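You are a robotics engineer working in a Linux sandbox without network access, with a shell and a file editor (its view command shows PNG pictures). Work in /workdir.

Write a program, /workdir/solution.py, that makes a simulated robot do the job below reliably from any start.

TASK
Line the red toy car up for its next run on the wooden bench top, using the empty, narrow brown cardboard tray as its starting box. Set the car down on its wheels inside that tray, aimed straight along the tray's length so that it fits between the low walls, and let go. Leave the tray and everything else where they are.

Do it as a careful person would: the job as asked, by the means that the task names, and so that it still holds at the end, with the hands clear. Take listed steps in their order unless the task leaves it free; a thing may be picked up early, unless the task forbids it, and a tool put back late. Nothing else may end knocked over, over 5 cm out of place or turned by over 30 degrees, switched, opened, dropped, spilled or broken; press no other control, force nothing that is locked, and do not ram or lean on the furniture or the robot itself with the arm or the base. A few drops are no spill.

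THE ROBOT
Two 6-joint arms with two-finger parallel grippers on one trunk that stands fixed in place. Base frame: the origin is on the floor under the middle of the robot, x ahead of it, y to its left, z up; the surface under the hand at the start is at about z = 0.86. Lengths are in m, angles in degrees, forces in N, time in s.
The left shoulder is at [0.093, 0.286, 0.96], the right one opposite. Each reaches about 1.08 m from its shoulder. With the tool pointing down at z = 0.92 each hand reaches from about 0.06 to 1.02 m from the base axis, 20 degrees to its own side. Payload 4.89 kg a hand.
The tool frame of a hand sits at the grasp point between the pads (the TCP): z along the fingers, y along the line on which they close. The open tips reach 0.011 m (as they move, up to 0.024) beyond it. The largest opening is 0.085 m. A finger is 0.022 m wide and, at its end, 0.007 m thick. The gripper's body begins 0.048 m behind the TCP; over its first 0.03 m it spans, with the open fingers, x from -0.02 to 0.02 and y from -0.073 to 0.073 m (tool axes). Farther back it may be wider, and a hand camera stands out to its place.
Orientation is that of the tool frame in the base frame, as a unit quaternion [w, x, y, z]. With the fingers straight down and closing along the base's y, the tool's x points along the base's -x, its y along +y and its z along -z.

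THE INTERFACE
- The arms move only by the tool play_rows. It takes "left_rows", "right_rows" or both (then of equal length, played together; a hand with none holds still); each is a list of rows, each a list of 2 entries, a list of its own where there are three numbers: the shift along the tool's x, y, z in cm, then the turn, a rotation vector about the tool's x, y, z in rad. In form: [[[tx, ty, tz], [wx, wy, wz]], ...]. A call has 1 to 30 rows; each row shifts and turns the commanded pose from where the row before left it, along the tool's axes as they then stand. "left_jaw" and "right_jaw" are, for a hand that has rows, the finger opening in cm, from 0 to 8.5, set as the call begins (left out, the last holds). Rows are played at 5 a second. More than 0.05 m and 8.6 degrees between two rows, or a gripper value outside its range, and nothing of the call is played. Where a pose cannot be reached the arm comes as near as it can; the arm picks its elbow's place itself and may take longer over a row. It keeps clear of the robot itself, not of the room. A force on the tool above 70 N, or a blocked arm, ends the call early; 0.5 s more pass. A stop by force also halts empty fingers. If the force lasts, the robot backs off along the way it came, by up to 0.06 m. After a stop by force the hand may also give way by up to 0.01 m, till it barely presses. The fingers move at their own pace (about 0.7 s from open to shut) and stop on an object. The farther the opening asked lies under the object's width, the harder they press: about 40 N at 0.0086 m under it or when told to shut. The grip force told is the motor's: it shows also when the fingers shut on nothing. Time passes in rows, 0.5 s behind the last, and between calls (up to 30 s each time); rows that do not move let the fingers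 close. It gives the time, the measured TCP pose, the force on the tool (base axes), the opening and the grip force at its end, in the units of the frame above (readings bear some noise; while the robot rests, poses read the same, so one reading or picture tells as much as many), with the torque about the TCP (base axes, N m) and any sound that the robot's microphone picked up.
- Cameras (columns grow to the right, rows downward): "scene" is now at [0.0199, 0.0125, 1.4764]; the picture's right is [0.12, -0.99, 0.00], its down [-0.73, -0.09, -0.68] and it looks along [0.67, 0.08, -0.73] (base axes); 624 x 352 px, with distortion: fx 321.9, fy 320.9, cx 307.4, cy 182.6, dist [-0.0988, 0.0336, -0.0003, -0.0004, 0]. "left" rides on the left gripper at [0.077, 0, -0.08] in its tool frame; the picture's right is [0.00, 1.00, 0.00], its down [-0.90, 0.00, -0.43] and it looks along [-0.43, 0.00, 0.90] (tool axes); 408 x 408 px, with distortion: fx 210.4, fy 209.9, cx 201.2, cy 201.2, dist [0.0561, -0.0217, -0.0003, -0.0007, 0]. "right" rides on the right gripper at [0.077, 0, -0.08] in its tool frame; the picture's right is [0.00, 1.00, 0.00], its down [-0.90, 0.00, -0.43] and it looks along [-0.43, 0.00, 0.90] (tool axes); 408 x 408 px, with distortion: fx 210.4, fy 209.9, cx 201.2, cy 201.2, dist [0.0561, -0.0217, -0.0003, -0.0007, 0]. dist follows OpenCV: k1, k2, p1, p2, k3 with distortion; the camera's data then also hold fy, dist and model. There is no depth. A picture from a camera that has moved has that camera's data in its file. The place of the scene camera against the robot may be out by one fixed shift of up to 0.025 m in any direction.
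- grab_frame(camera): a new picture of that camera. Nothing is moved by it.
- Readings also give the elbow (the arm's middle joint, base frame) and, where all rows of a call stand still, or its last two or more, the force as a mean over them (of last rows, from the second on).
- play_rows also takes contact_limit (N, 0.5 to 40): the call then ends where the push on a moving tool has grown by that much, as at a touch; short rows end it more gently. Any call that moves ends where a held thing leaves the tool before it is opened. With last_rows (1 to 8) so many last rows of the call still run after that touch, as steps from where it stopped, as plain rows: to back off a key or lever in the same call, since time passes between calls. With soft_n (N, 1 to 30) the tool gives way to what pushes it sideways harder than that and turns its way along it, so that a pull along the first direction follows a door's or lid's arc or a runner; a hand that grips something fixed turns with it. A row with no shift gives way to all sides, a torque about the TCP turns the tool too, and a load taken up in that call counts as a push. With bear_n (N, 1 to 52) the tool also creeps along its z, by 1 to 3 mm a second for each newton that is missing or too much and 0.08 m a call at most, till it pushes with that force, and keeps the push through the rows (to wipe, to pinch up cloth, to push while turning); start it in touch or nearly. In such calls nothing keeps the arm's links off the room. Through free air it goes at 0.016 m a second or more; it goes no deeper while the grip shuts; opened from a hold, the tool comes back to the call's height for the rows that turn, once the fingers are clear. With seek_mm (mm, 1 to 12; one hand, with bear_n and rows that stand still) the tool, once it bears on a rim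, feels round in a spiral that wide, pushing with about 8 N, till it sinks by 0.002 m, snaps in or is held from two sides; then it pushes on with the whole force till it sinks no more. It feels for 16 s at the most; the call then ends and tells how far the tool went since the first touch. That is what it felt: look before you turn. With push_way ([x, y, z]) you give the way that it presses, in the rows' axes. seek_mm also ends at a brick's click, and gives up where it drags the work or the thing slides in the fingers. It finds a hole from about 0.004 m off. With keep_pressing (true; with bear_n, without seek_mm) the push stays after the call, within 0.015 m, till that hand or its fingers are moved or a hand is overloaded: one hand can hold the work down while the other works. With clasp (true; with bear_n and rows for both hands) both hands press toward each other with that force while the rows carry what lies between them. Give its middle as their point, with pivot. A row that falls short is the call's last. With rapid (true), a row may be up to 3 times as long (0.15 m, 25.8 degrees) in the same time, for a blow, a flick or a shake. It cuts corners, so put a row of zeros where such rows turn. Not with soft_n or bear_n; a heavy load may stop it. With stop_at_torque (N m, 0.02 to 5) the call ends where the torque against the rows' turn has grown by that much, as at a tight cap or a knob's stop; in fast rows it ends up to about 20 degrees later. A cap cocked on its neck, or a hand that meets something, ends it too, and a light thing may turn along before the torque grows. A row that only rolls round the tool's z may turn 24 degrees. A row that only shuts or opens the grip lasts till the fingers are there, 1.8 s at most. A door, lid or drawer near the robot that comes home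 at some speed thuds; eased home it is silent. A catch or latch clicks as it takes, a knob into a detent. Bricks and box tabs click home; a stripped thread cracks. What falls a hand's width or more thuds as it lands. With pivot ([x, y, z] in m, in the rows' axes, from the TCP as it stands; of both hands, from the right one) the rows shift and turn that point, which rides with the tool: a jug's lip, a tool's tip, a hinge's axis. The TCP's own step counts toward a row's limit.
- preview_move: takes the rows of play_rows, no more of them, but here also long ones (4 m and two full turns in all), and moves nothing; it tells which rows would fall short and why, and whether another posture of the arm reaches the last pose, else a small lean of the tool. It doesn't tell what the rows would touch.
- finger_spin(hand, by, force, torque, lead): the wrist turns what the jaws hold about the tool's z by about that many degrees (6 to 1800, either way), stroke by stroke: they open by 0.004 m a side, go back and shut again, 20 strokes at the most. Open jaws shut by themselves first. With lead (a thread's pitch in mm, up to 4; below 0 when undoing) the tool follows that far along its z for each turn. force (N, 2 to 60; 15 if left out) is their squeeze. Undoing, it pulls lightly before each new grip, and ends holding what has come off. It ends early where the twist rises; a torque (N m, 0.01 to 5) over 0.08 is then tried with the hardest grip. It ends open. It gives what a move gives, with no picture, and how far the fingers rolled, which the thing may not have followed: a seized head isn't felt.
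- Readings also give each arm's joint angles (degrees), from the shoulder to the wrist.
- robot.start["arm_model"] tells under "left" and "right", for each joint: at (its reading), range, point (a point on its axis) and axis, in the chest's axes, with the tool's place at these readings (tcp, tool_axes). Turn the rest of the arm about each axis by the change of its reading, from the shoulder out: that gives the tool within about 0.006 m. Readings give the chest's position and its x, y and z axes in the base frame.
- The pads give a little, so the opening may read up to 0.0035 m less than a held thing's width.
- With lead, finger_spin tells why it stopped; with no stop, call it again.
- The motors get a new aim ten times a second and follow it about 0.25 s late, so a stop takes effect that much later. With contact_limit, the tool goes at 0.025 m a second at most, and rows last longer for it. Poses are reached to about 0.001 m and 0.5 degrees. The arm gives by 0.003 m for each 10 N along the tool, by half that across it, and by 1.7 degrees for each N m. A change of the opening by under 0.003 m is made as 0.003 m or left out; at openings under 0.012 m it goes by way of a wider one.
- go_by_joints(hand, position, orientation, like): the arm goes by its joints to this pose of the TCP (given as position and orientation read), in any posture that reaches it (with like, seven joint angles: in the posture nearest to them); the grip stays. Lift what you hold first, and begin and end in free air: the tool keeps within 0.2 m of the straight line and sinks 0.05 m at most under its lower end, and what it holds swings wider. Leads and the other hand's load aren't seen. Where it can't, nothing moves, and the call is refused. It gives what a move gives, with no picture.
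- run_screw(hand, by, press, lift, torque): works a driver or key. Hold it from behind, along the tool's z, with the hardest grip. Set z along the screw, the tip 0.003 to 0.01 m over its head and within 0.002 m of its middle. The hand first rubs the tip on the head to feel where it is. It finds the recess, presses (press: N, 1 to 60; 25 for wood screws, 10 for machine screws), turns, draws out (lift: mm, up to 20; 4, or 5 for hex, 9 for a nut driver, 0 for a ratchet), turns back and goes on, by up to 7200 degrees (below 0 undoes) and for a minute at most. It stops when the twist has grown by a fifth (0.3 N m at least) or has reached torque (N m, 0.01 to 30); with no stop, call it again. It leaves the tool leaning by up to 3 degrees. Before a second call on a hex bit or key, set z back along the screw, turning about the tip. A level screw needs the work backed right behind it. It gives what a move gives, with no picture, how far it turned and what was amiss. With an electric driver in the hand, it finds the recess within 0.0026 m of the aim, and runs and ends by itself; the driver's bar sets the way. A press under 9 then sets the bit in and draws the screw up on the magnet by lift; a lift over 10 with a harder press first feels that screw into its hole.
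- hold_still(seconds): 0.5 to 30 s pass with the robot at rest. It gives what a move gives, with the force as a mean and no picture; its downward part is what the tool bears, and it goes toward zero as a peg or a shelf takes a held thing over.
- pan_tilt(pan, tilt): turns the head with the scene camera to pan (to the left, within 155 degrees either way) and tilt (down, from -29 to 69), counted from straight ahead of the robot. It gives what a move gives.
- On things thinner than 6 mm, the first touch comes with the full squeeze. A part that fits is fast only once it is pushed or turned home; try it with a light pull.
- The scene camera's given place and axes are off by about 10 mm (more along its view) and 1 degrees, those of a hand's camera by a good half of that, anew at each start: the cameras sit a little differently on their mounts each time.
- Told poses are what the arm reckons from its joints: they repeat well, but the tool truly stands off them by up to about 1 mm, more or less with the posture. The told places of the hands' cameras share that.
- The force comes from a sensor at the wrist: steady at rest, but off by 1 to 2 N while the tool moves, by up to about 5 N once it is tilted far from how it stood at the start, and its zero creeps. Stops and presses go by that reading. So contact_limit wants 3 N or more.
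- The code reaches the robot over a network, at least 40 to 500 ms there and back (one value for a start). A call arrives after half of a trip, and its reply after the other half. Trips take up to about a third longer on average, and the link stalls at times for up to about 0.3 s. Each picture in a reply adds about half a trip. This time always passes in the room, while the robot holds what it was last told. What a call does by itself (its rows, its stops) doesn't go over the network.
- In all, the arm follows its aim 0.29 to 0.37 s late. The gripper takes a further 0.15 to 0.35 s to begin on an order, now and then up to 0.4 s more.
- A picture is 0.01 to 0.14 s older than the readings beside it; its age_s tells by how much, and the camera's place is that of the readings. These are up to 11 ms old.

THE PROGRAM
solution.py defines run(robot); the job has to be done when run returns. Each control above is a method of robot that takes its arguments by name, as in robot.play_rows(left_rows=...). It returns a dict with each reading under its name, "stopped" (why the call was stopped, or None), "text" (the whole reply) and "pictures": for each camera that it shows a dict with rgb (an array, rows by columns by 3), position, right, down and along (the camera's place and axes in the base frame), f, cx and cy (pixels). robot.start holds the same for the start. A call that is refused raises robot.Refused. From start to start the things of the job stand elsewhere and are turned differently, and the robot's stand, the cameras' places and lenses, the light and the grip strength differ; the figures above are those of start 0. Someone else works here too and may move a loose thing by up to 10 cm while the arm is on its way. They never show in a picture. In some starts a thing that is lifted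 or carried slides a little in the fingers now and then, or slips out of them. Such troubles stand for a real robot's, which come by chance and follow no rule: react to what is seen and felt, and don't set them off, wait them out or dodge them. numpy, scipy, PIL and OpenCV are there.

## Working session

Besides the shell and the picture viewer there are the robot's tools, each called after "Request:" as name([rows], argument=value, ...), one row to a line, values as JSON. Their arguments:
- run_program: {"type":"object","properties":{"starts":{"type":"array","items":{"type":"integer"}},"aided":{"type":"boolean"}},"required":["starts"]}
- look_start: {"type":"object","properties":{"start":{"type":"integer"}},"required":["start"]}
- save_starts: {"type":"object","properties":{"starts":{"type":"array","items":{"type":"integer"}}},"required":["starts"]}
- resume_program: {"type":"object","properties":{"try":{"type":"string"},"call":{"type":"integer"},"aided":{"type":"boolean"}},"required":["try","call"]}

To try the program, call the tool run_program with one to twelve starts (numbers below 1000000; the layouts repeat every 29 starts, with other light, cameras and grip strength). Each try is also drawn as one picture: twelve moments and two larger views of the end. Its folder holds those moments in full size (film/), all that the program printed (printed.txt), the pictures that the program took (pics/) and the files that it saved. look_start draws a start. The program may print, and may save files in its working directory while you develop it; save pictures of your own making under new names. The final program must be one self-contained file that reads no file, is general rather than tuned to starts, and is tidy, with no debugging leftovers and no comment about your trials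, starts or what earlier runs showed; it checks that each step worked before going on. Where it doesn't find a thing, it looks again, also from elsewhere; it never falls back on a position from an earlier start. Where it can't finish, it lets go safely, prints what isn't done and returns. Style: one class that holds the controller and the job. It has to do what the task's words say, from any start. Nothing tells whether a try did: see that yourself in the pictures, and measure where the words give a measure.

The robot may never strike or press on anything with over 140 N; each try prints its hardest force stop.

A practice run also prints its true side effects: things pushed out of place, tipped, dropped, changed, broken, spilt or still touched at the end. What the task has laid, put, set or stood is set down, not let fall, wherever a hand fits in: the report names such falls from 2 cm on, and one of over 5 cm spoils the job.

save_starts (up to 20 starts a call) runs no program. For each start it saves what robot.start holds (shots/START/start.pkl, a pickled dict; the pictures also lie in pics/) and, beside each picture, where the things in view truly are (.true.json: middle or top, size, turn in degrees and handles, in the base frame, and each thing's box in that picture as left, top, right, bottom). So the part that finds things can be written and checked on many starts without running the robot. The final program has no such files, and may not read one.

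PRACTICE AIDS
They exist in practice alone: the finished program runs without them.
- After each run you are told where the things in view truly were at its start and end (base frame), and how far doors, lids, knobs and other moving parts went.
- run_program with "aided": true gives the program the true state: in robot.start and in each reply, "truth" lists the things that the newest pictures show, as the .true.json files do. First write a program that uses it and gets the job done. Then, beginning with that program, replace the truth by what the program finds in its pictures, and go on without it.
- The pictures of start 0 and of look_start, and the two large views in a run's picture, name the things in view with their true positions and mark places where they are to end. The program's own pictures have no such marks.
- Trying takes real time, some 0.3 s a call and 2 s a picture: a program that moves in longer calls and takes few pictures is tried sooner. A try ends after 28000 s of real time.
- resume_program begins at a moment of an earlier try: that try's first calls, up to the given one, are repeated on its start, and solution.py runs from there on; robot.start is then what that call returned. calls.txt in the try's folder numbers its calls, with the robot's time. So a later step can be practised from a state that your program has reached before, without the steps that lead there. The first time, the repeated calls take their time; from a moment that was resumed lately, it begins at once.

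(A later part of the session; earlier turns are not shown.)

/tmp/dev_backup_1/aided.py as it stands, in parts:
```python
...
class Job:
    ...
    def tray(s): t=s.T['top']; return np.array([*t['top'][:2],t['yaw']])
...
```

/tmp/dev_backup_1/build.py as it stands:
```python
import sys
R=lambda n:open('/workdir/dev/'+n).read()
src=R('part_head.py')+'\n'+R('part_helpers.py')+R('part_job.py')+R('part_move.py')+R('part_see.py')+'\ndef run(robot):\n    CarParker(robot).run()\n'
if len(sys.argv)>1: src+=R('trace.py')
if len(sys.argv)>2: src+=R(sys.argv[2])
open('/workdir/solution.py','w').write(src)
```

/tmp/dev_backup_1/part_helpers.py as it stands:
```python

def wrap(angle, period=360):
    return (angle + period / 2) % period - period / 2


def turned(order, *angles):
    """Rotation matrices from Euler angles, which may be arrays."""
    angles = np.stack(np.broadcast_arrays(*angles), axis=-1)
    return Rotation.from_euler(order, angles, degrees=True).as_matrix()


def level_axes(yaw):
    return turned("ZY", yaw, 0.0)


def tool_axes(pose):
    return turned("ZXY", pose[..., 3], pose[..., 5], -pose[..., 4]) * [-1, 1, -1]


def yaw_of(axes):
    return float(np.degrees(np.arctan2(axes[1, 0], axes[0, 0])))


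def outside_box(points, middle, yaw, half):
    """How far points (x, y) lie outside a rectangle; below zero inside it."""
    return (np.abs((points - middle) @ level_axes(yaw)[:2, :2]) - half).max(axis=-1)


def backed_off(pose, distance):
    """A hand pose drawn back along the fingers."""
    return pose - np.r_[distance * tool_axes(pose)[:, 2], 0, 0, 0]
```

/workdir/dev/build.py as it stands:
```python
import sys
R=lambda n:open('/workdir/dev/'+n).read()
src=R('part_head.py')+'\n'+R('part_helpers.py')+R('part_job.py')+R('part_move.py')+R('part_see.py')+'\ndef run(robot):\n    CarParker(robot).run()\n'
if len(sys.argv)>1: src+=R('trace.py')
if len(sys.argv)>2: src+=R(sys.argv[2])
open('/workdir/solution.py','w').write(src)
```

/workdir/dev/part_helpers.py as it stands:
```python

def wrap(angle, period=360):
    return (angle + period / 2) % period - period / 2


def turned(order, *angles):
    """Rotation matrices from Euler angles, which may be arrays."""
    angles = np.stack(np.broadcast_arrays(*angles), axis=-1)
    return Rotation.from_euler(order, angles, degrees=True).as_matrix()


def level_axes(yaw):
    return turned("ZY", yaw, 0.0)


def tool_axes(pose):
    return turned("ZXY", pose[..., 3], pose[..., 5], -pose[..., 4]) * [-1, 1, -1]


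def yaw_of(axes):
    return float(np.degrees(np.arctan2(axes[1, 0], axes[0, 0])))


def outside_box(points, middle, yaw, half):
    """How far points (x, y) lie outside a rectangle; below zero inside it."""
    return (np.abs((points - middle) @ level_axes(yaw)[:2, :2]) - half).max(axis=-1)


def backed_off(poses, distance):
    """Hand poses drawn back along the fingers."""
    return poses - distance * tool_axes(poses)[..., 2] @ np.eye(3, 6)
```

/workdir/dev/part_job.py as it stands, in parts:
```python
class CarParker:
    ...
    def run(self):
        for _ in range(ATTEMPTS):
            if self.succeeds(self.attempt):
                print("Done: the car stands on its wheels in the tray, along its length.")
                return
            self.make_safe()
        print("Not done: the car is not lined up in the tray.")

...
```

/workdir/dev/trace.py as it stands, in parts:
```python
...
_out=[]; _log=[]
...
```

Request:
run_program(starts=[51,55,73,93,84,102], aided=true)

```text
start 51: the program ran to its end; ended at 136 s after 86 calls; force stops 0; side effects: none; picture: runs/013_start51/film.png
truly, at the start (base frame, m): toy car middle [0.938, -0.025, 0.891], turned -89.0 degrees; egg tray top [0.81, 0.16, 0.864], turned 144.0 degrees; sponge middle [0.61, -0.2, 0.876]; egg boiler lid middle [0.813, -0.262, 0.974], turned to -0.0 degrees (shut 0.0, open 105.0); egg tray middle [0.81, 0.16, 0.871], turned 144.0 degrees; egg boiler start button middle [0.753, -0.185, 0.894], slid to -0.0 (shut 0.0, open 0.002); rubber duck middle [0.691, -0.069, 0.898], turned 135.0 degrees; egg boiler middle [0.813, -0.262, 0.897], turned -135.0 degrees
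truly, at the end (base frame, m): toy car middle [0.81, 0.161, 0.895], turned -35.0 degrees; egg tray top [0.81, 0.16, 0.864], turned 144.0 degrees; egg tray middle [0.81, 0.16, 0.871], turned 144.0 degrees; rubber duck middle [0.691, -0.069, 0.898], turned 135.0 degrees; kitchen scale middle [1.117, 0.382, 0.869], turned 135.0 degrees; right bench top drawer middle [0.727, -0.083, 0.704], slid to 0.0 (shut 0.0, open 0.52); sponge middle [0.61, -0.2, 0.876]
truly, parts that move: egg boiler lid turns from 0 (shut) to 105 (open) degrees: -0 at the start, -0 to -0 on the way, -0 at the end; egg boiler start button slides from 0 (shut) to 2 (open) mm: -0 at the start, -0 to -0 on the way, -0 at the end; right bench top drawer slides from 0 (shut) to 520 (open) mm: 0 at the start, 0 to 0 on the way, 0 at the end; buckwheat dispenser crank turns from 0 (shut) to 360 (open) degrees: 0 at the start, 0 to 0 on the way, 0 at the end
Setback: stopped in row 4 (left hand): the held thing left the tool; the commanded pose is now the measured one
Setback: stopped in row 4 (left hand): the held thing left the tool; the commanded pose is now the measured one
Done: the car stands on its wheels in the tray, along its length.

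start 55: the program ran to its end; ended at 64 s after 40 calls; force stops 0; side effects: none; picture: runs/013_start55/film.png
truly, at the start (base frame, m): toy car middle [0.937, -0.025, 0.891], turned 53.0 degrees; egg tray top [0.801, 0.203, 0.864], turned 160.0 degrees; sponge middle [0.61, -0.2, 0.876]; rubber duck middle [0.624, -0.002, 0.898], turned 135.0 degrees; egg boiler lid middle [0.813, -0.262, 0.974], turned to -0.0 degrees (shut 0.0, open 105.0); egg boiler start button middle [0.753, -0.185, 0.894], slid to -0.0 (shut 0.0, open 0.002); egg tray middle [0.801, 0.203, 0.871], turned 160.0 degrees; egg boiler middle [0.813, -0.262, 0.897], turned -135.0 degrees
truly, at the end (base frame, m): toy car middle [0.8, 0.204, 0.895], turned -20.0 degrees; egg tray middle [0.801, 0.203, 0.871], turned 161.0 degrees; rubber duck middle [0.624, -0.002, 0.898], turned 135.0 degrees; kitchen scale middle [1.117, 0.382, 0.869], turned 135.0 degrees; sponge middle [0.61, -0.2, 0.876]
truly, parts that move: egg boiler lid turns from 0 (shut) to 105 (open) degrees: -0 at the start, -0 to -0 on the way, -0 at the end; egg boiler start button slides from 0 (shut) to 2 (open) mm: -0 at the start, -0 to -0 on the way, -0 at the end; right bench top drawer slides from 0 (shut) to 520 (open) mm: 0 at the start, 0 to 0 on the way, 0 at the end; buckwheat dispenser crank turns from 0 (shut) to 360 (open) degrees: 0 at the start, 0 to 0 on the way, 0 at the end
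Done: the car stands on its wheels in the tray, along its length.

start 73: the program ran to its end; ended at 56 s after 38 calls; force stops 0; side effects: none; picture: runs/013_start73/film.png
truly, at the start (base frame, m): toy car middle [0.974, -0.098, 0.891], turned -106.0 degrees; egg tray top [0.828, 0.155, 0.864], turned -110.0 degrees; sponge middle [0.61, -0.2, 0.876]; rubber duck middle [0.627, -0.005, 0.898], turned 135.0 degrees; egg boiler lid middle [0.813, -0.262, 0.974], turned to -0.0 degrees (shut 0.0, open 105.0); egg boiler start button middle [0.753, -0.185, 0.894], slid to -0.0 (shut 0.0, open 0.002); egg tray middle [0.828, 0.155, 0.871], turned -110.0 degrees; egg boiler middle [0.813, -0.262, 0.897], turned -135.0 degrees
truly, at the end (base frame, m): toy car middle [0.828, 0.155, 0.895], turned -110.0 degrees; egg tray top [0.828, 0.155, 0.864], turned -110.0 degrees; egg tray middle [0.828, 0.155, 0.871], turned -110.0 degrees; rubber duck middle [0.627, -0.005, 0.898], turned 135.0 degrees; egg boiler start button middle [0.753, -0.185, 0.894], slid to -0.0 (shut 0.0, open 0.002); egg boiler lid middle [0.813, -0.262, 0.974], turned to -0.0 degrees (shut 0.0, open 105.0); lid middle [1.045, -0.182, 1.013], turned -135.0 degrees; bottle of boiled water middle [1.045, -0.182, 0.939], turned -135.0 degrees; right bench top drawer middle [0.727, -0.083, 0.704], slid to 0.0 (shut 0.0, open 0.52); sponge middle [0.61, -0.2, 0.876]; egg boiler middle [0.813, -0.262, 0.897], turned -135.0 degrees; sugar cube middle [1.128, -0.083, 0.87], turned -140.0 degrees; sugar cube middle [1.148, -0.062, 0.87], turned -135.0 degrees; sugar cube middle [1.146, -0.1, 0.87], turned -134.0 degrees; sugar cube middle [1.166, -0.078, 0.87], turned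 -133.0 degrees; sugar cube middle [1.191, -0.02, 0.87], turned -129.0 degrees
truly, parts that move: egg boiler lid turns from 0 (shut) to 105 (open) degrees: -0 at the start, -0 to -0 on the way, -0 at the end; egg boiler start button slides from 0 (shut) to 2 (open) mm: -0 at the start, -0 to -0 on the way, -0 at the end; right bench top drawer slides from 0 (shut) to 520 (open) mm: 0 at the start, 0 to 0 on the way, 0 at the end
Done: the car stands on its wheels in the tray, along its length.

start 93: the program ran to its end; ended at 56 s after 38 calls; force stops 0; side effects: none; picture: runs/013_start93/film.png
truly, at the start (base frame, m): toy car middle [0.984, -0.013, 0.891], turned 17.0 degrees; egg tray top [0.876, 0.112, 0.864], turned 25.0 degrees; sponge middle [0.61, -0.2, 0.876]; egg boiler lid middle [0.813, -0.262, 0.974], turned to -0.0 degrees (shut 0.0, open 105.0); egg boiler start button middle [0.753, -0.185, 0.894], slid to -0.0 (shut 0.0, open 0.002); rubber duck middle [0.689, -0.067, 0.898], turned 135.0 degrees; egg boiler middle [0.813, -0.262, 0.897], turned -135.0 degrees; egg boiler plug middle [0.899, -0.489, 1.03], turned -135.0 degrees
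truly, at the end (base frame, m): toy car middle [0.877, 0.113, 0.895], turned 26.0 degrees; egg tray middle [0.876, 0.112, 0.871], turned 26.0 degrees; rubber duck middle [0.689, -0.067, 0.898], turned 135.0 degrees; lid middle [1.045, -0.182, 1.013], turned -135.0 degrees; bottle of boiled water middle [1.045, -0.182, 0.939], turned -135.0 degrees; egg boiler lid middle [0.813, -0.262, 0.974], turned to -0.0 degrees (shut 0.0, open 105.0); sugar cube middle [1.128, -0.083, 0.87], turned -140.0 degrees; sugar cube middle [1.148, -0.062, 0.87], turned -135.0 degrees; sugar cube middle [1.168, -0.039, 0.87], turned -139.0 degrees; sugar cube middle [1.146, -0.1, 0.87], turned -134.0 degrees; sugar cube middle [1.191, -0.02, 0.87], turned -129.0 degrees; egg boiler middle [0.813, -0.262, 0.897], turned -135.0 degrees; sugar cube middle [1.166, -0.078, 0.87], turned -133.0 degrees; right bench top drawer middle [0.727, -0.083, 0.704], slid to 0.0 (shut 0.0, open 0.52); sugar cube middle [1.188, -0.058, 0.87], turned -131.0 degrees; sugar box middle [1.179, -0.076, 0.87], turned -135.0 degrees
truly, parts that move: egg boiler lid turns from 0 (shut) to 105 (open) degrees: -0 at the start, -0 to -0 on the way, -0 at the end; egg boiler start button slides from 0 (shut) to 2 (open) mm: -0 at the start, -0 to -0 on the way, -0 at the end; right bench top drawer slides from 0 (shut) to 520 (open) mm: 0 at the start, 0 to 0 on the way, 0 at the end; buckwheat dispenser crank turns from 0 (shut) to 360 (open) degrees: 0 at the start, 0 to 0 on the way, 0 at the end
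Done: the car stands on its wheels in the tray, along its length.

start 84: the program ran to its end; ended at 70 s after 40 calls; force stops 0; side effects: none; picture: runs/013_start84/film.png
truly, at the start (base frame, m): toy car middle [0.937, -0.025, 0.891], turned 53.0 degrees; egg tray top [0.801, 0.203, 0.864], turned 160.0 degrees; sponge middle [0.61, -0.2, 0.876]; rubber duck middle [0.624, -0.002, 0.898], turned 135.0 degrees; egg boiler start button middle [0.753, -0.185, 0.894], slid to -0.0 (shut 0.0, open 0.002); egg boiler lid middle [0.813, -0.262, 0.974], turned to -0.0 degrees (shut 0.0, open 105.0); egg boiler middle [0.813, -0.262, 0.897], turned -135.0 degrees
truly, at the end (base frame, m): toy car middle [0.804, 0.203, 0.895], turned -19.0 degrees; egg tray middle [0.801, 0.203, 0.871], turned 160.0 degrees; rubber duck middle [0.624, -0.002, 0.898], turned 135.0 degrees; kitchen scale middle [1.117, 0.382, 0.869], turned 135.0 degrees; sponge middle [0.61, -0.2, 0.876]
truly, parts that move: egg boiler start button slides from 0 (shut) to 2 (open) mm: -0 at the start, -0 to -0 on the way, -0 at the end; egg boiler lid turns from 0 (shut) to 105 (open) degrees: -0 at the start, -0 to -0 on the way, -0 at the end; right bench top drawer slides from 0 (shut) to 520 (open) mm: 0 at the start, 0 to 0 on the way, 0 at the end; buckwheat dispenser crank turns from 0 (shut) to 360 (open) degrees: 0 at the start, 0 to 0 on the way, 0 at the end; kitchen scale tare button slides from 0 (shut) to 2 (open) mm: -0 at the start, -0 to -0 on the way, -0 at the end
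Done: the car stands on its wheels in the tray, along its length.

start 102: the program ran to its end; ended at 59 s after 38 calls; force stops 0; side effects: none; picture: runs/013_start102/film.png
truly, at the start (base frame, m): toy car middle [0.974, -0.098, 0.891], turned -106.0 degrees; egg tray top [0.828, 0.155, 0.864], turned -110.0 degrees; sponge middle [0.61, -0.2, 0.876]; egg boiler start button middle [0.753, -0.185, 0.894], slid to -0.0 (shut 0.0, open 0.002); egg boiler lid middle [0.813, -0.262, 0.974], turned to -0.0 degrees (shut 0.0, open 105.0); rubber duck middle [0.627, -0.005, 0.898], turned 135.0 degrees; egg boiler middle [0.813, -0.262, 0.897], turned -135.0 degrees; egg tray middle [0.828, 0.155, 0.871], turned -110.0 degrees
truly, at the end (base frame, m): toy car middle [0.829, 0.155, 0.895], turned -110.0 degrees; egg tray top [0.828, 0.155, 0.864], turned -110.0 degrees; egg tray middle [0.828, 0.155, 0.871], turned -110.0 degrees; rubber duck middle [0.627, -0.005, 0.898], turned 135.0 degrees; egg boiler start button middle [0.753, -0.185, 0.894], slid to -0.0 (shut 0.0, open 0.002); lid middle [1.045, -0.182, 1.013], turned -135.0 degrees; egg boiler lid middle [0.813, -0.262, 0.974], turned to -0.0 degrees (shut 0.0, open 105.0); bottle of boiled water middle [1.045, -0.182, 0.939], turned -135.0 degrees; right bench top drawer middle [0.727, -0.083, 0.704], slid to 0.0 (shut 0.0, open 0.52); sponge middle [0.61, -0.2, 0.876]; egg boiler middle [0.813, -0.262, 0.897], turned -135.0 degrees; sugar cube middle [1.128, -0.083, 0.87], turned -140.0 degrees; sugar cube middle [1.148, -0.062, 0.87], turned -135.0 degrees; sugar cube middle [1.146, -0.1, 0.87], turned -134.0 degrees; sugar cube middle [1.166, -0.078, 0.87], turned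 -133.0 degrees; sugar cube middle [1.191, -0.02, 0.87], turned -129.0 degrees
truly, parts that move: egg boiler start button slides from 0 (shut) to 2 (open) mm: -0 at the start, -0 to -0 on the way, -0 at the end; egg boiler lid turns from 0 (shut) to 105 (open) degrees: -0 at the start, -0 to -0 on the way, -0 at the end; right bench top drawer slides from 0 (shut) to 520 (open) mm: 0 at the start, 0 to 0 on the way, 0 at the end
Done: the car stands on its wheels in the tray, along its length.
```

```bash
cd /workdir/dev && python3 summ.py 013; grep -E "plan_grip|STOP|refit_car|TRUE" ../runs/013_start51/trace.txt | cut -c1-140 | sed -n 1,48p
```

```text
013_start51 pics 31 hang (11, 18) clr [0.72, 0.73, 0.74, 0.72, 0.66] [0.74, 0.72, 0.73, 0.73] spotcost 60 minov 0.81 corr 0 MOVED toy car pic6 [ 0.027 -0.002  0.   ]
      clear  ('left cost 34', '126.626 -25.     -5.')
013_start55 pics 16 hang (10, 11) clr [0.73, 0.8, 0.82, 0.63] [0.71, 0.68] spotcost 70 minov 0.81 corr 0
      clear  ('left cost 40', '53.192   0.    -20.')
013_start73 pics 15 hang (13, 14) clr [0.59, 0.51, 0.56, 0.57] [0.59, 0.44] spotcost 37 minov 0.83 corr 0
      clear boiler 6@5 bottle 12@5 ('right cost 65', '-105.812  -20.      15.')
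013_start84 pics 16 hang (9, 19) clr [0.82, 0.84, 0.87, 0.58] [0.82, 0.78] spotcost 36 minov 0.82 corr 0
      clear  ('left cost 40', '52.812   0.    -20.')
013_start93 pics 15 hang (16, 25) clr [0.73, 0.56, 0.23, 0.46] [0.72, 0.64] spotcost 26 minov 0.75 corr 0
      clear duck 30@5 ('left cost 32', '197.673 -45.      0.')
013_start102 pics 15 hang (13, 14) clr [0.84, 0.63, 0.71, 0.7] [0.84, 0.57] spotcost 58 minov 0.85 corr 0
      clear boiler 6@5 bottle 12@5 ('right cost 74', '-106.066  -20.      15.')
       pic 0 scene TRUE toy car [0.938, -0.025, 0.891] -89.0 0 TRUE egg tray [0.81, 0.16, 0.864] 144.0 
       pic 1 right TRUE toy car [0.938, -0.025, 0.891] -89.0 0 TRUE egg tray [0.81, 0.16, 0.864] 144.0 
  10.0 plan_grip() plan left cost 85 [  0.932  -0.026   0.906  87.537  -5.    -20.   ] -> 135
       pic 2 left TRUE toy car [0.938, -0.025, 0.891] -89.0 0 TRUE egg tray [0.81, 0.16, 0.864] 144.0 
  21.4 plan_grip() plan left cost 71 [  0.932  -0.026   0.906  87.537  -5.    -20.   ] -> 144
       pic 3 left TRUE toy car [0.938, -0.025, 0.891] -89.0 0 TRUE egg tray [0.81, 0.16, 0.864] 144.0 
  25.0 plan_grip() plan left cost 42 [  0.936  -0.02    0.907  90.733 -15.    -15.   ] -> 144
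       pic 4 left TRUE toy car [0.938, -0.025, 0.891] -89.0 0 TRUE egg tray [0.81, 0.16, 0.864] 144.0 
       pic 5 left TRUE toy car [0.938, -0.025, 0.891] -89.0 0 TRUE egg tray [0.81, 0.16, 0.864] 144.0 
  31.7 refit_car() car[ 0.9407 -0.0259  0.8854] yaw -91.4 tilt 3.1 cost 54 ov 0.85
  36.2 STOP stopped in row 4 (left hand): the held thing left the tool; the commanded pose is now the 
       pic 6 scene TRUE toy car [0.965, -0.027, 0.891] -104.0 0 TRUE egg tray [0.81, 0.16, 0.864] 144.0 
       pic 7 right TRUE toy car [0.965, -0.027, 0.891] -104.0 0 TRUE egg tray [0.81, 0.16, 0.864] 144.0 
  49.8 plan_grip() plan left cost 132 [  0.959  -0.024   0.907  94.797 -20.    -20.   ] -> 144
       pic 8 left TRUE toy car [0.965, -0.027, 0.891] -104.0 0 TRUE egg tray [0.81, 0.16, 0.864] 144.0 
  59.5 plan_grip() plan left cost 116 [  0.959  -0.024   0.907  94.797 -20.    -20.   ] -> 144
       pic 9 left TRUE toy car [0.965, -0.027, 0.891] -104.0 0 TRUE egg tray [0.81, 0.16, 0.864] 144.0 
  63.2 plan_grip() plan left cost 116 [  0.96   -0.022   0.907  97.073 -20.    -20.   ] -> 144
       pic 10 left TRUE toy car [0.965, -0.027, 0.891] -104.0 0 TRUE egg tray [0.81, 0.16, 0.864] 144.0 
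       pic 11 left TRUE toy car [0.965, -0.027, 0.891] -104.0 0 TRUE egg tray [0.81, 0.16, 0.864] 144.0 
  70.4 refit_car() car[ 0.9667 -0.0282  0.8877] yaw -105.6 tilt 2.4 cost 59 ov 0.81
       pic 12 left TRUE toy car [0.964, -0.026, 0.938] -83.0 19 TRUE egg tray [0.81, 0.16, 0.864] 144.0 
  74.6 refit_car() car[ 0.9646 -0.0234  0.9373] yaw -85.6 tilt 21.0 cost 47 ov 0.84
  74.6 refit_car() car[ 0.9646 -0.0232  0.9371] yaw -85.6 tilt 20.7 cost 48 ov 0.85
  76.5 STOP stopped in row 4 (left hand): the held thing left the tool; the commanded pose is now the 
       pic 13 scene TRUE toy car [0.977, 0.025, 0.891] -54.0 0 TRUE egg tray [0.81, 0.16, 0.864] 144.0 
       pic 14 left TRUE toy car [0.977, 0.025, 0.891] -54.0 0 TRUE egg tray [0.81, 0.16, 0.864] 144.0 
  91.1 plan_grip() plan left cost 34 [  0.972   0.032   0.909 132.643 -25.     -5.   ] -> 144
       pic 15 left TRUE toy car [0.977, 0.025, 0.891] -54.0 0 TRUE egg tray [0.81, 0.16, 0.864] 144.0 
  97.8 plan_grip() plan left cost 34 [  0.972   0.032   0.909 132.643 -25.     -5.   ] -> 144
       pic 16 left TRUE toy car [0.977, 0.025, 0.891] -54.0 0 TRUE egg tray [0.81, 0.16, 0.864] 144.0 
 100.8 plan_grip() plan left cost 34 [  0.97    0.031   0.909 126.626 -25.     -5.   ] -> 144
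       pic 17 left TRUE toy car [0.977, 0.025, 0.891] -54.0 0 TRUE egg tray [0.81, 0.16, 0.864] 144.0 
       pic 18 left TRUE toy car [0.977, 0.025, 0.891] -54.0 0 TRUE egg tray [0.81, 0.16, 0.864] 144.0 
 108.5 refit_car() car[0.977  0.0249 0.8903] yaw -53.7 tilt 1.2 cost 32 ov 0.88
       pic 19 left TRUE toy car [0.977, 0.024, 0.938] -54.0 5 TRUE egg tray [0.81, 0.16, 0.864] 144.0 
 112.6 refit_car() car[0.9767 0.0247 0.9374] yaw -53.2 tilt 5.3 cost 28 ov 0.89
 112.6 refit_car() car[0.9779 0.0233 0.9371] yaw -53.2 tilt 5.8 cost 27 ov 0.89
       pic 20 left TRUE toy car [0.933, 0.059, 0.938] -49.0 4 TRUE egg tray [0.81, 0.16, 0.864] 144.0 
 114.2 refit_car() car[0.9325 0.06   0.9386] yaw -49.4 tilt 4.1 cost 35 ov 0.87
 114.2 refit_car() car[0.9336 0.0587 0.938 ] yaw -48.9 tilt 4.9 cost 34 ov 0.88
       pic 21 left TRUE toy car [0.903, 0.083, 0.938] -47.0 3 TRUE egg tray [0.81, 0.16, 0.864] 144.0 
 115.4 refit_car() car[0.903  0.0842 0.9379] yaw -46.9 tilt 3.7 cost 29 ov 0.89
 115.4 refit_car() car[0.904  0.0832 0.9379] yaw -46.9 tilt 4.3 cost 30 ov 0.88
       pic 22 left TRUE toy car [0.873, 0.106, 0.938] -44.0 2 TRUE egg tray [0.81, 0.16, 0.864] 144.0 
 116.6 refit_car() car[0.8726 0.1075 0.9381] yaw -43.7 tilt 2.5 cost 34 ov 0.88
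 116.6 refit_car() car[0.8739 0.1062 0.9377] yaw -43.5 tilt 3.6 cost 35 ov 0.88
       pic 23 left TRUE toy car [0.844, 0.13, 0.937] -42.0 2 TRUE egg tray [0.81, 0.16, 0.864] 144.0 
```

```bash
cd /workdir/dev && cat > x_move.py <<'E'

def _go(j):
    rng=np.random.default_rng(int(j.state['pictures']['scene']['rgb'].sum()))
    mode=MODES[rng.integers(len(MODES))]
    a=rng.uniform(0,2*np.pi); d=rng.uniform(0.03,0.10)*np.array([np.cos(a),np.sin(a),0]); t=rng.uniform(-25,25); done=[]
    print('MODE',mode,np.round(d,3),round(t))
    def shift_car():
        done.append(1); _out.append('SHIFT CAR'); j.car=SimpleNamespace(middle=j.car.middle+d,axes=level_axes(t)@j.car.axes)
    def shift_tray():
        done.append(1); _out.append('SHIFT TRAY'); j.tray.pose=j.tray.pose+d+[0,0,t]
    if mode=='tray':
        ft=j.fit_tray
        def fit(shot,g,reach,turn):
            r=ft(shot,g,reach,turn)
            if reach==0.012 and not done:
                done.append(1); _out.append('SHIFT TRAY'); r.pose=r.pose+d+[0,0,t]
            return r
        j.fit_tray=fit
    if mode=='tray0':
        sp=j.spot_trays
        def spot(shot):
            r=sp(shot)
            if not done: done.append(1); return [(m,p+d+[0,0,t]) for m,p in r]
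            return r
        j.spot_trays=spot
    if mode=='car0':
        ap=j.approach_car
        def app():
            if not done: shift_car()
            return ap()
        j.approach_car=app
    if mode=='car1':
        sc=j.sight_car; n=[]
        def sight(shot):
            r=sc(shot); n.append(1)
            if len(n)==2: shift_car()
            return r
        j.sight_car=sight
    j.run()
MODES=['tray']
E
python3 build.py dev x_move.py
```

```text
(no output)
```

Request:
run_program(starts=[58,59,61,62,63,65,66,67], aided=true)

```text
start 58: the program ran to its end; ended at 186 s after 108 calls; force stops 0; side effects: none; picture: runs/014_start58/film.png
truly, at the start (base frame, m): toy car middle [0.881, 0.127, 0.891], turned 59.0 degrees; egg tray top [0.808, 0.291, 0.864], turned 48.0 degrees; rubber duck middle [0.634, 0.059, 0.898], turned 135.0 degrees; sponge middle [0.646, -0.165, 0.876]; egg boiler start button middle [0.788, -0.149, 0.894], slid to -0.0 (shut 0.0, open 0.002); egg tray middle [0.808, 0.291, 0.871], turned 48.0 degrees; egg boiler lid middle [0.849, -0.227, 0.974], turned to -0.0 degrees (shut 0.0, open 105.0)
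truly, at the end (base frame, m): toy car middle [0.808, 0.291, 0.895], turned 49.0 degrees; egg tray middle [0.808, 0.291, 0.871], turned 48.0 degrees; rubber duck middle [0.634, 0.059, 0.898], turned 135.0 degrees; kitchen scale middle [1.153, 0.417, 0.869], turned 135.0 degrees
truly, parts that move: egg boiler start button slides from 0 (shut) to 2 (open) mm: -0 at the start, -0 to -0 on the way, -0 at the end; egg boiler lid turns from 0 (shut) to 105 (open) degrees: -0 at the start, -0 to -0 on the way, -0 at the end; buckwheat dispenser crank turns from 0 (shut) to 360 (open) degrees: 0 at the start, 0 to 0 on the way, 0 at the end; kitchen scale tare button slides from 0 (shut) to 2 (open) mm: -0 at the start, -0 to -0 on the way, -0 at the end; right bench top drawer slides from 0 (shut) to 520 (open) mm: 0 at the start, 0 to 0 on the way, 0 at the end; right bench middle drawer slides from 0 (shut) to 520 (open) mm: 0 at the start, 0 to 0 on the way, 0 at the end
MODE tray [-0.054 -0.049  0.   ] -19
Setback: the tray is no longer where it was
Done: the car stands on its wheels in the tray, along its length.

start 59: the program ran to its end; ended at 591 s after 242 calls; force stops 0; side effects: none; picture: runs/014_start59/film.png
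truly, at the start (base frame, m): toy car middle [0.847, 0.014, 0.891], turned 72.0 degrees; egg tray top [0.706, 0.182, 0.864], turned 134.0 degrees; sponge middle [0.61, -0.2, 0.876]; egg boiler lid middle [0.813, -0.262, 0.974], turned to -0.0 degrees (shut 0.0, open 105.0); egg boiler start button middle [0.753, -0.185, 0.894], slid to -0.0 (shut 0.0, open 0.002); egg tray middle [0.706, 0.182, 0.871], turned 134.0 degrees; rubber duck middle [0.559, 0.063, 0.898], turned 135.0 degrees; egg boiler middle [0.813, -0.262, 0.897], turned -135.0 degrees
truly, at the end (base frame, m): toy car middle [0.711, 0.038, 0.891], turned -75.0 degrees; egg tray top [0.706, 0.183, 0.864], turned 134.0 degrees; rubber duck middle [0.559, 0.063, 0.898], turned 135.0 degrees; egg tray middle [0.706, 0.183, 0.871], turned 134.0 degrees; sponge middle [0.61, -0.2, 0.876]; right bench top drawer middle [0.727, -0.083, 0.704], slid to 0.0 (shut 0.0, open 0.52); egg boiler lid middle [0.813, -0.262, 0.974], turned to -0.0 degrees (shut 0.0, open 105.0); egg boiler middle [0.813, -0.262, 0.897], turned -135.0 degrees; lid middle [1.045, -0.182, 1.013], turned -135.0 degrees; bottle of boiled water middle [1.045, -0.182, 0.939], turned -135.0 degrees
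truly, parts that move: egg boiler lid turns from 0 (shut) to 105 (open) degrees: -0 at the start, -0 to -0 on the way, -0 at the end; egg boiler start button slides from 0 (shut) to 2 (open) mm: -0 at the start, -0 to -0 on the way, -0 at the end; right bench top drawer slides from 0 (shut) to 520 (open) mm: 0 at the start, 0 to 0 on the way, 0 at the end; buckwheat dispenser crank turns from 0 (shut) to 360 (open) degrees: 0 at the start, 0 to 0 on the way, 0 at the end; right bench middle drawer slides from 0 (shut) to 520 (open) mm: 0 at the start, 0 to 0 on the way, 0 at the end; kitchen scale tare button slides from 0 (shut) to 2 (open) mm: -0 at the start, -0 to -0 on the way, -0 at the end
MODE tray [0.082 0.009 0.   ] -1
Setback: the tray is out of reach with this grip
Setback: the car is not seen standing straight in the tray
Setback: the tray is not to be seen
Setback: stopped in row 4 (left hand): the held thing left the tool; the commanded pose is now the measured one
Setback: the tray is out of reach with this grip
Setback: stopped in row 2 (left hand): the held thing left the tool; the commanded pose is now the measured one
Setback: the tray is out of reach with this grip
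Setback: the car slid to the fingertips and has to be gripped anew
Setback: the tray is out of reach with this grip
Setback: the tray is out of reach with this grip
Not done: the car is not lined up in the tray.

start 61: the program ran to its end; ended at 57 s after 40 calls; force stops 0; side effects: none; picture: runs/014_start61/film.png
truly, at the start (base frame, m): toy car middle [0.849, 0.071, 0.891], turned 68.0 degrees; egg tray top [0.772, 0.189, 0.864], turned -135.0 degrees; rubber duck middle [0.588, 0.034, 0.898], turned 135.0 degrees; sponge middle [0.61, -0.2, 0.876]; egg boiler start button middle [0.753, -0.185, 0.894], slid to -0.0 (shut 0.0, open 0.002); egg boiler lid middle [0.813, -0.262, 0.974], turned to -0.0 degrees (shut 0.0, open 105.0); egg tray middle [0.772, 0.189, 0.871], turned -135.0 degrees
truly, at the end (base frame, m): toy car middle [0.768, 0.186, 0.895], turned 45.0 degrees; egg tray middle [0.772, 0.189, 0.871], turned -135.0 degrees; rubber duck middle [0.588, 0.034, 0.898], turned 135.0 degrees; kitchen scale middle [1.117, 0.382, 0.869], turned 135.0 degrees; sponge middle [0.61, -0.2, 0.876]
truly, parts that move: egg boiler start button slides from 0 (shut) to 2 (open) mm: -0 at the start, -0 to -0 on the way, -0 at the end; egg boiler lid turns from 0 (shut) to 105 (open) degrees: -0 at the start, -0 to -0 on the way, -0 at the end; kitchen scale tare button slides from 0 (shut) to 2 (open) mm: -0 at the start, -0 to -0 on the way, -0 at the end; right bench top drawer slides from 0 (shut) to 520 (open) mm: 0 at the start, 0 to 0 on the way, 0 at the end; buckwheat dispenser crank turns from 0 (shut) to 360 (open) degrees: 0 at the start, 0 to 0 on the way, 0 at the end
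MODE tray [ 0.005 -0.053  0.   ] -4
Done: the car stands on its wheels in the tray, along its length.

start 62: the program ran to its end; ended at 121 s after 87 calls; force stops 0; side effects: none; picture: runs/014_start62/film.png
truly, at the start (base frame, m): toy car middle [0.919, 0.185, 0.891], turned -176.0 degrees; egg tray top [0.839, 0.308, 0.864], turned -133.0 degrees; sponge middle [0.575, -0.165, 0.876]; egg boiler start button middle [0.718, -0.149, 0.894], slid to -0.0 (shut 0.0, open 0.002); egg boiler lid middle [0.778, -0.227, 0.974], turned to -0.0 degrees (shut 0.0, open 105.0); rubber duck middle [0.719, 0.111, 0.898], turned 135.0 degrees; egg tray middle [0.839, 0.308, 0.871], turned -133.0 degrees; egg boiler middle [0.778, -0.226, 0.897], turned -135.0 degrees
truly, at the end (base frame, m): toy car middle [0.833, 0.315, 0.895], turned -132.0 degrees; egg tray middle [0.834, 0.313, 0.871], turned -133.0 degrees; kitchen scale middle [1.082, 0.417, 0.869], turned 135.0 degrees; rubber duck middle [0.719, 0.111, 0.898], turned 135.0 degrees; china bowl middle [1.194, 0.206, 0.888], turned 135.0 degrees; buckwheat dispenser crank middle [1.219, 0.126, 1.065], turned to 0.0 degrees (shut 0.0, open 360.0); sponge middle [0.575, -0.165, 0.876]; faceted glass middle [1.278, 0.362, 0.909], turned 135.0 degrees
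truly, parts that move: egg boiler start button slides from 0 (shut) to 2 (open) mm: -0 at the start, -0 to -0 on the way, -0 at the end; egg boiler lid turns from 0 (shut) to 105 (open) degrees: -0 at the start, -0 to -0 on the way, -0 at the end; buckwheat dispenser crank turns from 0 (shut) to 360 (open) degrees: 0 at the start, 0 to 0 on the way, 0 at the end; kitchen scale tare button slides from 0 (shut) to 2 (open) mm: -0 at the start, -0 to -0 on the way, -0 at the end; right bench top drawer slides from 0 (shut) to 520 (open) mm: 0 at the start, 0 to 0 on the way, 0 at the end
MODE tray [-0.035  0.042  0.   ] 21
Setback: the car slid to the fingertips and has to be gripped anew
Setback: stopped in row 1 (left hand): the held thing left the tool; the commanded pose is now the measured one
Done: the car stands on its wheels in the tray, along its length.

start 63: the program ran to its end; ended at 64 s after 42 calls; force stops 0; side effects: none; picture: runs/014_start63/film.png
truly, at the start (base frame, m): toy car middle [0.87, 0.013, 0.891], turned 154.0 degrees; egg tray top [0.756, 0.163, 0.864], turned 81.0 degrees; sponge middle [0.61, -0.2, 0.876]; egg tray middle [0.756, 0.163, 0.871], turned 81.0 degrees; egg boiler start button middle [0.753, -0.185, 0.894], slid to -0.0 (shut 0.0, open 0.002); egg boiler lid middle [0.813, -0.262, 0.974], turned to -0.0 degrees (shut 0.0, open 105.0); rubber duck middle [0.566, 0.057, 0.898], turned 135.0 degrees; egg boiler middle [0.813, -0.262, 0.897], turned -135.0 degrees
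truly, at the end (base frame, m): toy car middle [0.755, 0.167, 0.895], turned 82.0 degrees; egg tray top [0.756, 0.163, 0.864], turned 81.0 degrees; egg tray middle [0.756, 0.163, 0.871], turned 81.0 degrees; rubber duck middle [0.566, 0.057, 0.898], turned 135.0 degrees; kitchen scale middle [1.117, 0.382, 0.869], turned 135.0 degrees; sponge middle [0.61, -0.2, 0.876]; right bench top drawer middle [0.727, -0.083, 0.704], slid to 0.0 (shut 0.0, open 0.52)
truly, parts that move: egg boiler start button slides from 0 (shut) to 2 (open) mm: -0 at the start, -0 to -0 on the way, -0 at the end; egg boiler lid turns from 0 (shut) to 105 (open) degrees: -0 at the start, -0 to -0 on the way, -0 at the end; right bench top drawer slides from 0 (shut) to 520 (open) mm: 0 at the start, 0 to 0 on the way, 0 at the end; buckwheat dispenser crank turns from 0 (shut) to 360 (open) degrees: 0 at the start, 0 to 0 on the way, 0 at the end
MODE tray [ 0.056 -0.016  0.   ] 17
Done: the car stands on its wheels in the tray, along its length.

start 65: the program ran to its end; ended at 138 s after 78 calls; force stops 0; side effects: none; picture: runs/014_start65/film.png
truly, at the start (base frame, m): toy car middle [0.812, 0.06, 0.891], turned 3.0 degrees; egg tray top [0.676, 0.228, 0.864], turned 133.0 degrees; sponge middle [0.575, -0.165, 0.876]; egg tray middle [0.676, 0.228, 0.871], turned 133.0 degrees; rubber duck middle [0.534, 0.088, 0.898], turned 135.0 degrees; egg boiler start button middle [0.718, -0.149, 0.894], slid to -0.0 (shut 0.0, open 0.002); egg boiler lid middle [0.778, -0.227, 0.974], turned to -0.0 degrees (shut 0.0, open 105.0); egg boiler middle [0.778, -0.226, 0.897], turned -135.0 degrees
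truly, at the end (base frame, m): toy car middle [0.676, 0.228, 0.895], turned -47.0 degrees; egg tray top [0.676, 0.228, 0.864], turned 133.0 degrees; egg tray middle [0.676, 0.228, 0.871], turned 133.0 degrees; rubber duck middle [0.534, 0.088, 0.898], turned 135.0 degrees; egg boiler start button middle [0.718, -0.149, 0.894], slid to -0.0 (shut 0.0, open 0.002); right bench top drawer middle [0.691, -0.048, 0.704], slid to 0.0 (shut 0.0, open 0.52); sponge middle [0.575, -0.165, 0.876]
truly, parts that move: egg boiler start button slides from 0 (shut) to 2 (open) mm: -0 at the start, -0 to -0 on the way, -0 at the end; egg boiler lid turns from 0 (shut) to 105 (open) degrees: -0 at the start, -0 to -0 on the way, -0 at the end; right bench top drawer slides from 0 (shut) to 520 (open) mm: 0 at the start, 0 to 0 on the way, 0 at the end; buckwheat dispenser crank turns from 0 (shut) to 360 (open) degrees: 0 at the start, 0 to 0 on the way, 0 at the end; kitchen scale tare button slides from 0 (shut) to 2 (open) mm: -0 at the start, -0 to -0 on the way, -0 at the end
MODE tray [-0.071  0.021  0.   ] 9
Setback: the car is not seen standing straight in the tray
Done: the car stands on its wheels in the tray, along its length.

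start 66: the program ran to its end; ended at 59 s after 42 calls; force stops 0; side effects: none; picture: runs/014_start66/film.png
truly, at the start (base frame, m): toy car middle [0.842, 0.07, 0.891], turned 14.0 degrees; egg tray top [0.715, 0.228, 0.864], turned 73.0 degrees; egg tray middle [0.715, 0.228, 0.871], turned 73.0 degrees; rubber duck middle [0.559, 0.063, 0.898], turned 135.0 degrees; sponge middle [0.61, -0.2, 0.876]; egg boiler start button middle [0.753, -0.185, 0.894], slid to -0.0 (shut 0.0, open 0.002); egg boiler lid middle [0.813, -0.262, 0.974], turned to -0.0 degrees (shut 0.0, open 105.0)
truly, at the end (base frame, m): toy car middle [0.715, 0.228, 0.895], turned 73.0 degrees; egg tray top [0.715, 0.228, 0.864], turned 73.0 degrees; egg tray middle [0.715, 0.228, 0.871], turned 73.0 degrees; rubber duck middle [0.559, 0.063, 0.898], turned 135.0 degrees; sponge middle [0.61, -0.2, 0.876]; kitchen scale middle [1.117, 0.382, 0.869], turned 135.0 degrees
truly, parts that move: egg boiler start button slides from 0 (shut) to 2 (open) mm: -0 at the start, -0 to -0 on the way, -0 at the end; egg boiler lid turns from 0 (shut) to 105 (open) degrees: -0 at the start, -0 to -0 on the way, -0 at the end; right bench top drawer slides from 0 (shut) to 520 (open) mm: 0 at the start, 0 to 0 on the way, 0 at the end; buckwheat dispenser crank turns from 0 (shut) to 360 (open) degrees: 0 at the start, 0 to 0 on the way, 0 at the end
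MODE tray [-0.003 -0.038  0.   ] -22
Done: the car stands on its wheels in the tray, along its length.

start 67: the program ran to its end; ended at 130 s after 67 calls; force stops 0; side effects: none; picture: runs/014_start67/film.png
truly, at the start (base frame, m): toy car middle [0.939, -0.038, 0.891], turned -12.0 degrees; egg tray top [0.803, 0.187, 0.864], turned 16.0 degrees; sponge middle [0.61, -0.2, 0.876]; rubber duck middle [0.6, 0.023, 0.898], turned 135.0 degrees; egg boiler start button middle [0.753, -0.185, 0.894], slid to -0.0 (shut 0.0, open 0.002); egg boiler lid middle [0.813, -0.262, 0.974], turned to -0.0 degrees (shut 0.0, open 105.0); egg boiler middle [0.813, -0.262, 0.897], turned -135.0 degrees; egg tray middle [0.803, 0.187, 0.871], turned 16.0 degrees; right bench top drawer middle [0.727, -0.083, 0.704], slid to 0.0 (shut 0.0, open 0.52)
truly, at the end (base frame, m): toy car middle [0.804, 0.188, 0.895], turned 16.0 degrees; egg tray middle [0.803, 0.187, 0.871], turned 16.0 degrees; rubber duck middle [0.6, 0.023, 0.898], turned 135.0 degrees; kitchen scale middle [1.117, 0.382, 0.869], turned 135.0 degrees; china bowl middle [1.229, 0.171, 0.888], turned 135.0 degrees; buckwheat dispenser crank middle [1.254, 0.09, 1.065], turned to 0.0 degrees (shut 0.0, open 360.0); lid middle [1.045, -0.182, 1.013], turned -135.0 degrees; sponge middle [0.61, -0.2, 0.876]; sugar cube middle [1.128, -0.083, 0.87], turned -140.0 degrees; sugar cube middle [1.148, -0.062, 0.87], turned -135.0 degrees; sugar cube middle [1.168, -0.039, 0.87], turned -139.0 degrees; bottle of boiled water middle [1.045, -0.182, 0.939], turned -135.0 degrees
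truly, parts that move: egg boiler start button slides from 0 (shut) to 2 (open) mm: -0 at the start, -0 to -0 on the way, -0 at the end; egg boiler lid turns from 0 (shut) to 105 (open) degrees: -0 at the start, -0 to -0 on the way, -0 at the end; right bench top drawer slides from 0 (shut) to 520 (open) mm: 0 at the start, 0 to 0 on the way, 0 at the end; buckwheat dispenser crank turns from 0 (shut) to 360 (open) degrees: 0 at the start, 0 to 0 on the way, 0 at the end; kitchen scale tare button slides from 0 (shut) to 2 (open) mm: -0 at the start, -0 to -0 on the way, -0 at the end; right bench middle drawer slides from 0 (shut) to 520 (open) mm: 0 at the start, 0 to 0 on the way, 0 at the end
MODE tray [ 0.067 -0.059  0.   ] -10
Setback: the tray is out of reach with this grip
Done: the car stands on its wheels in the tray, along its length.
```

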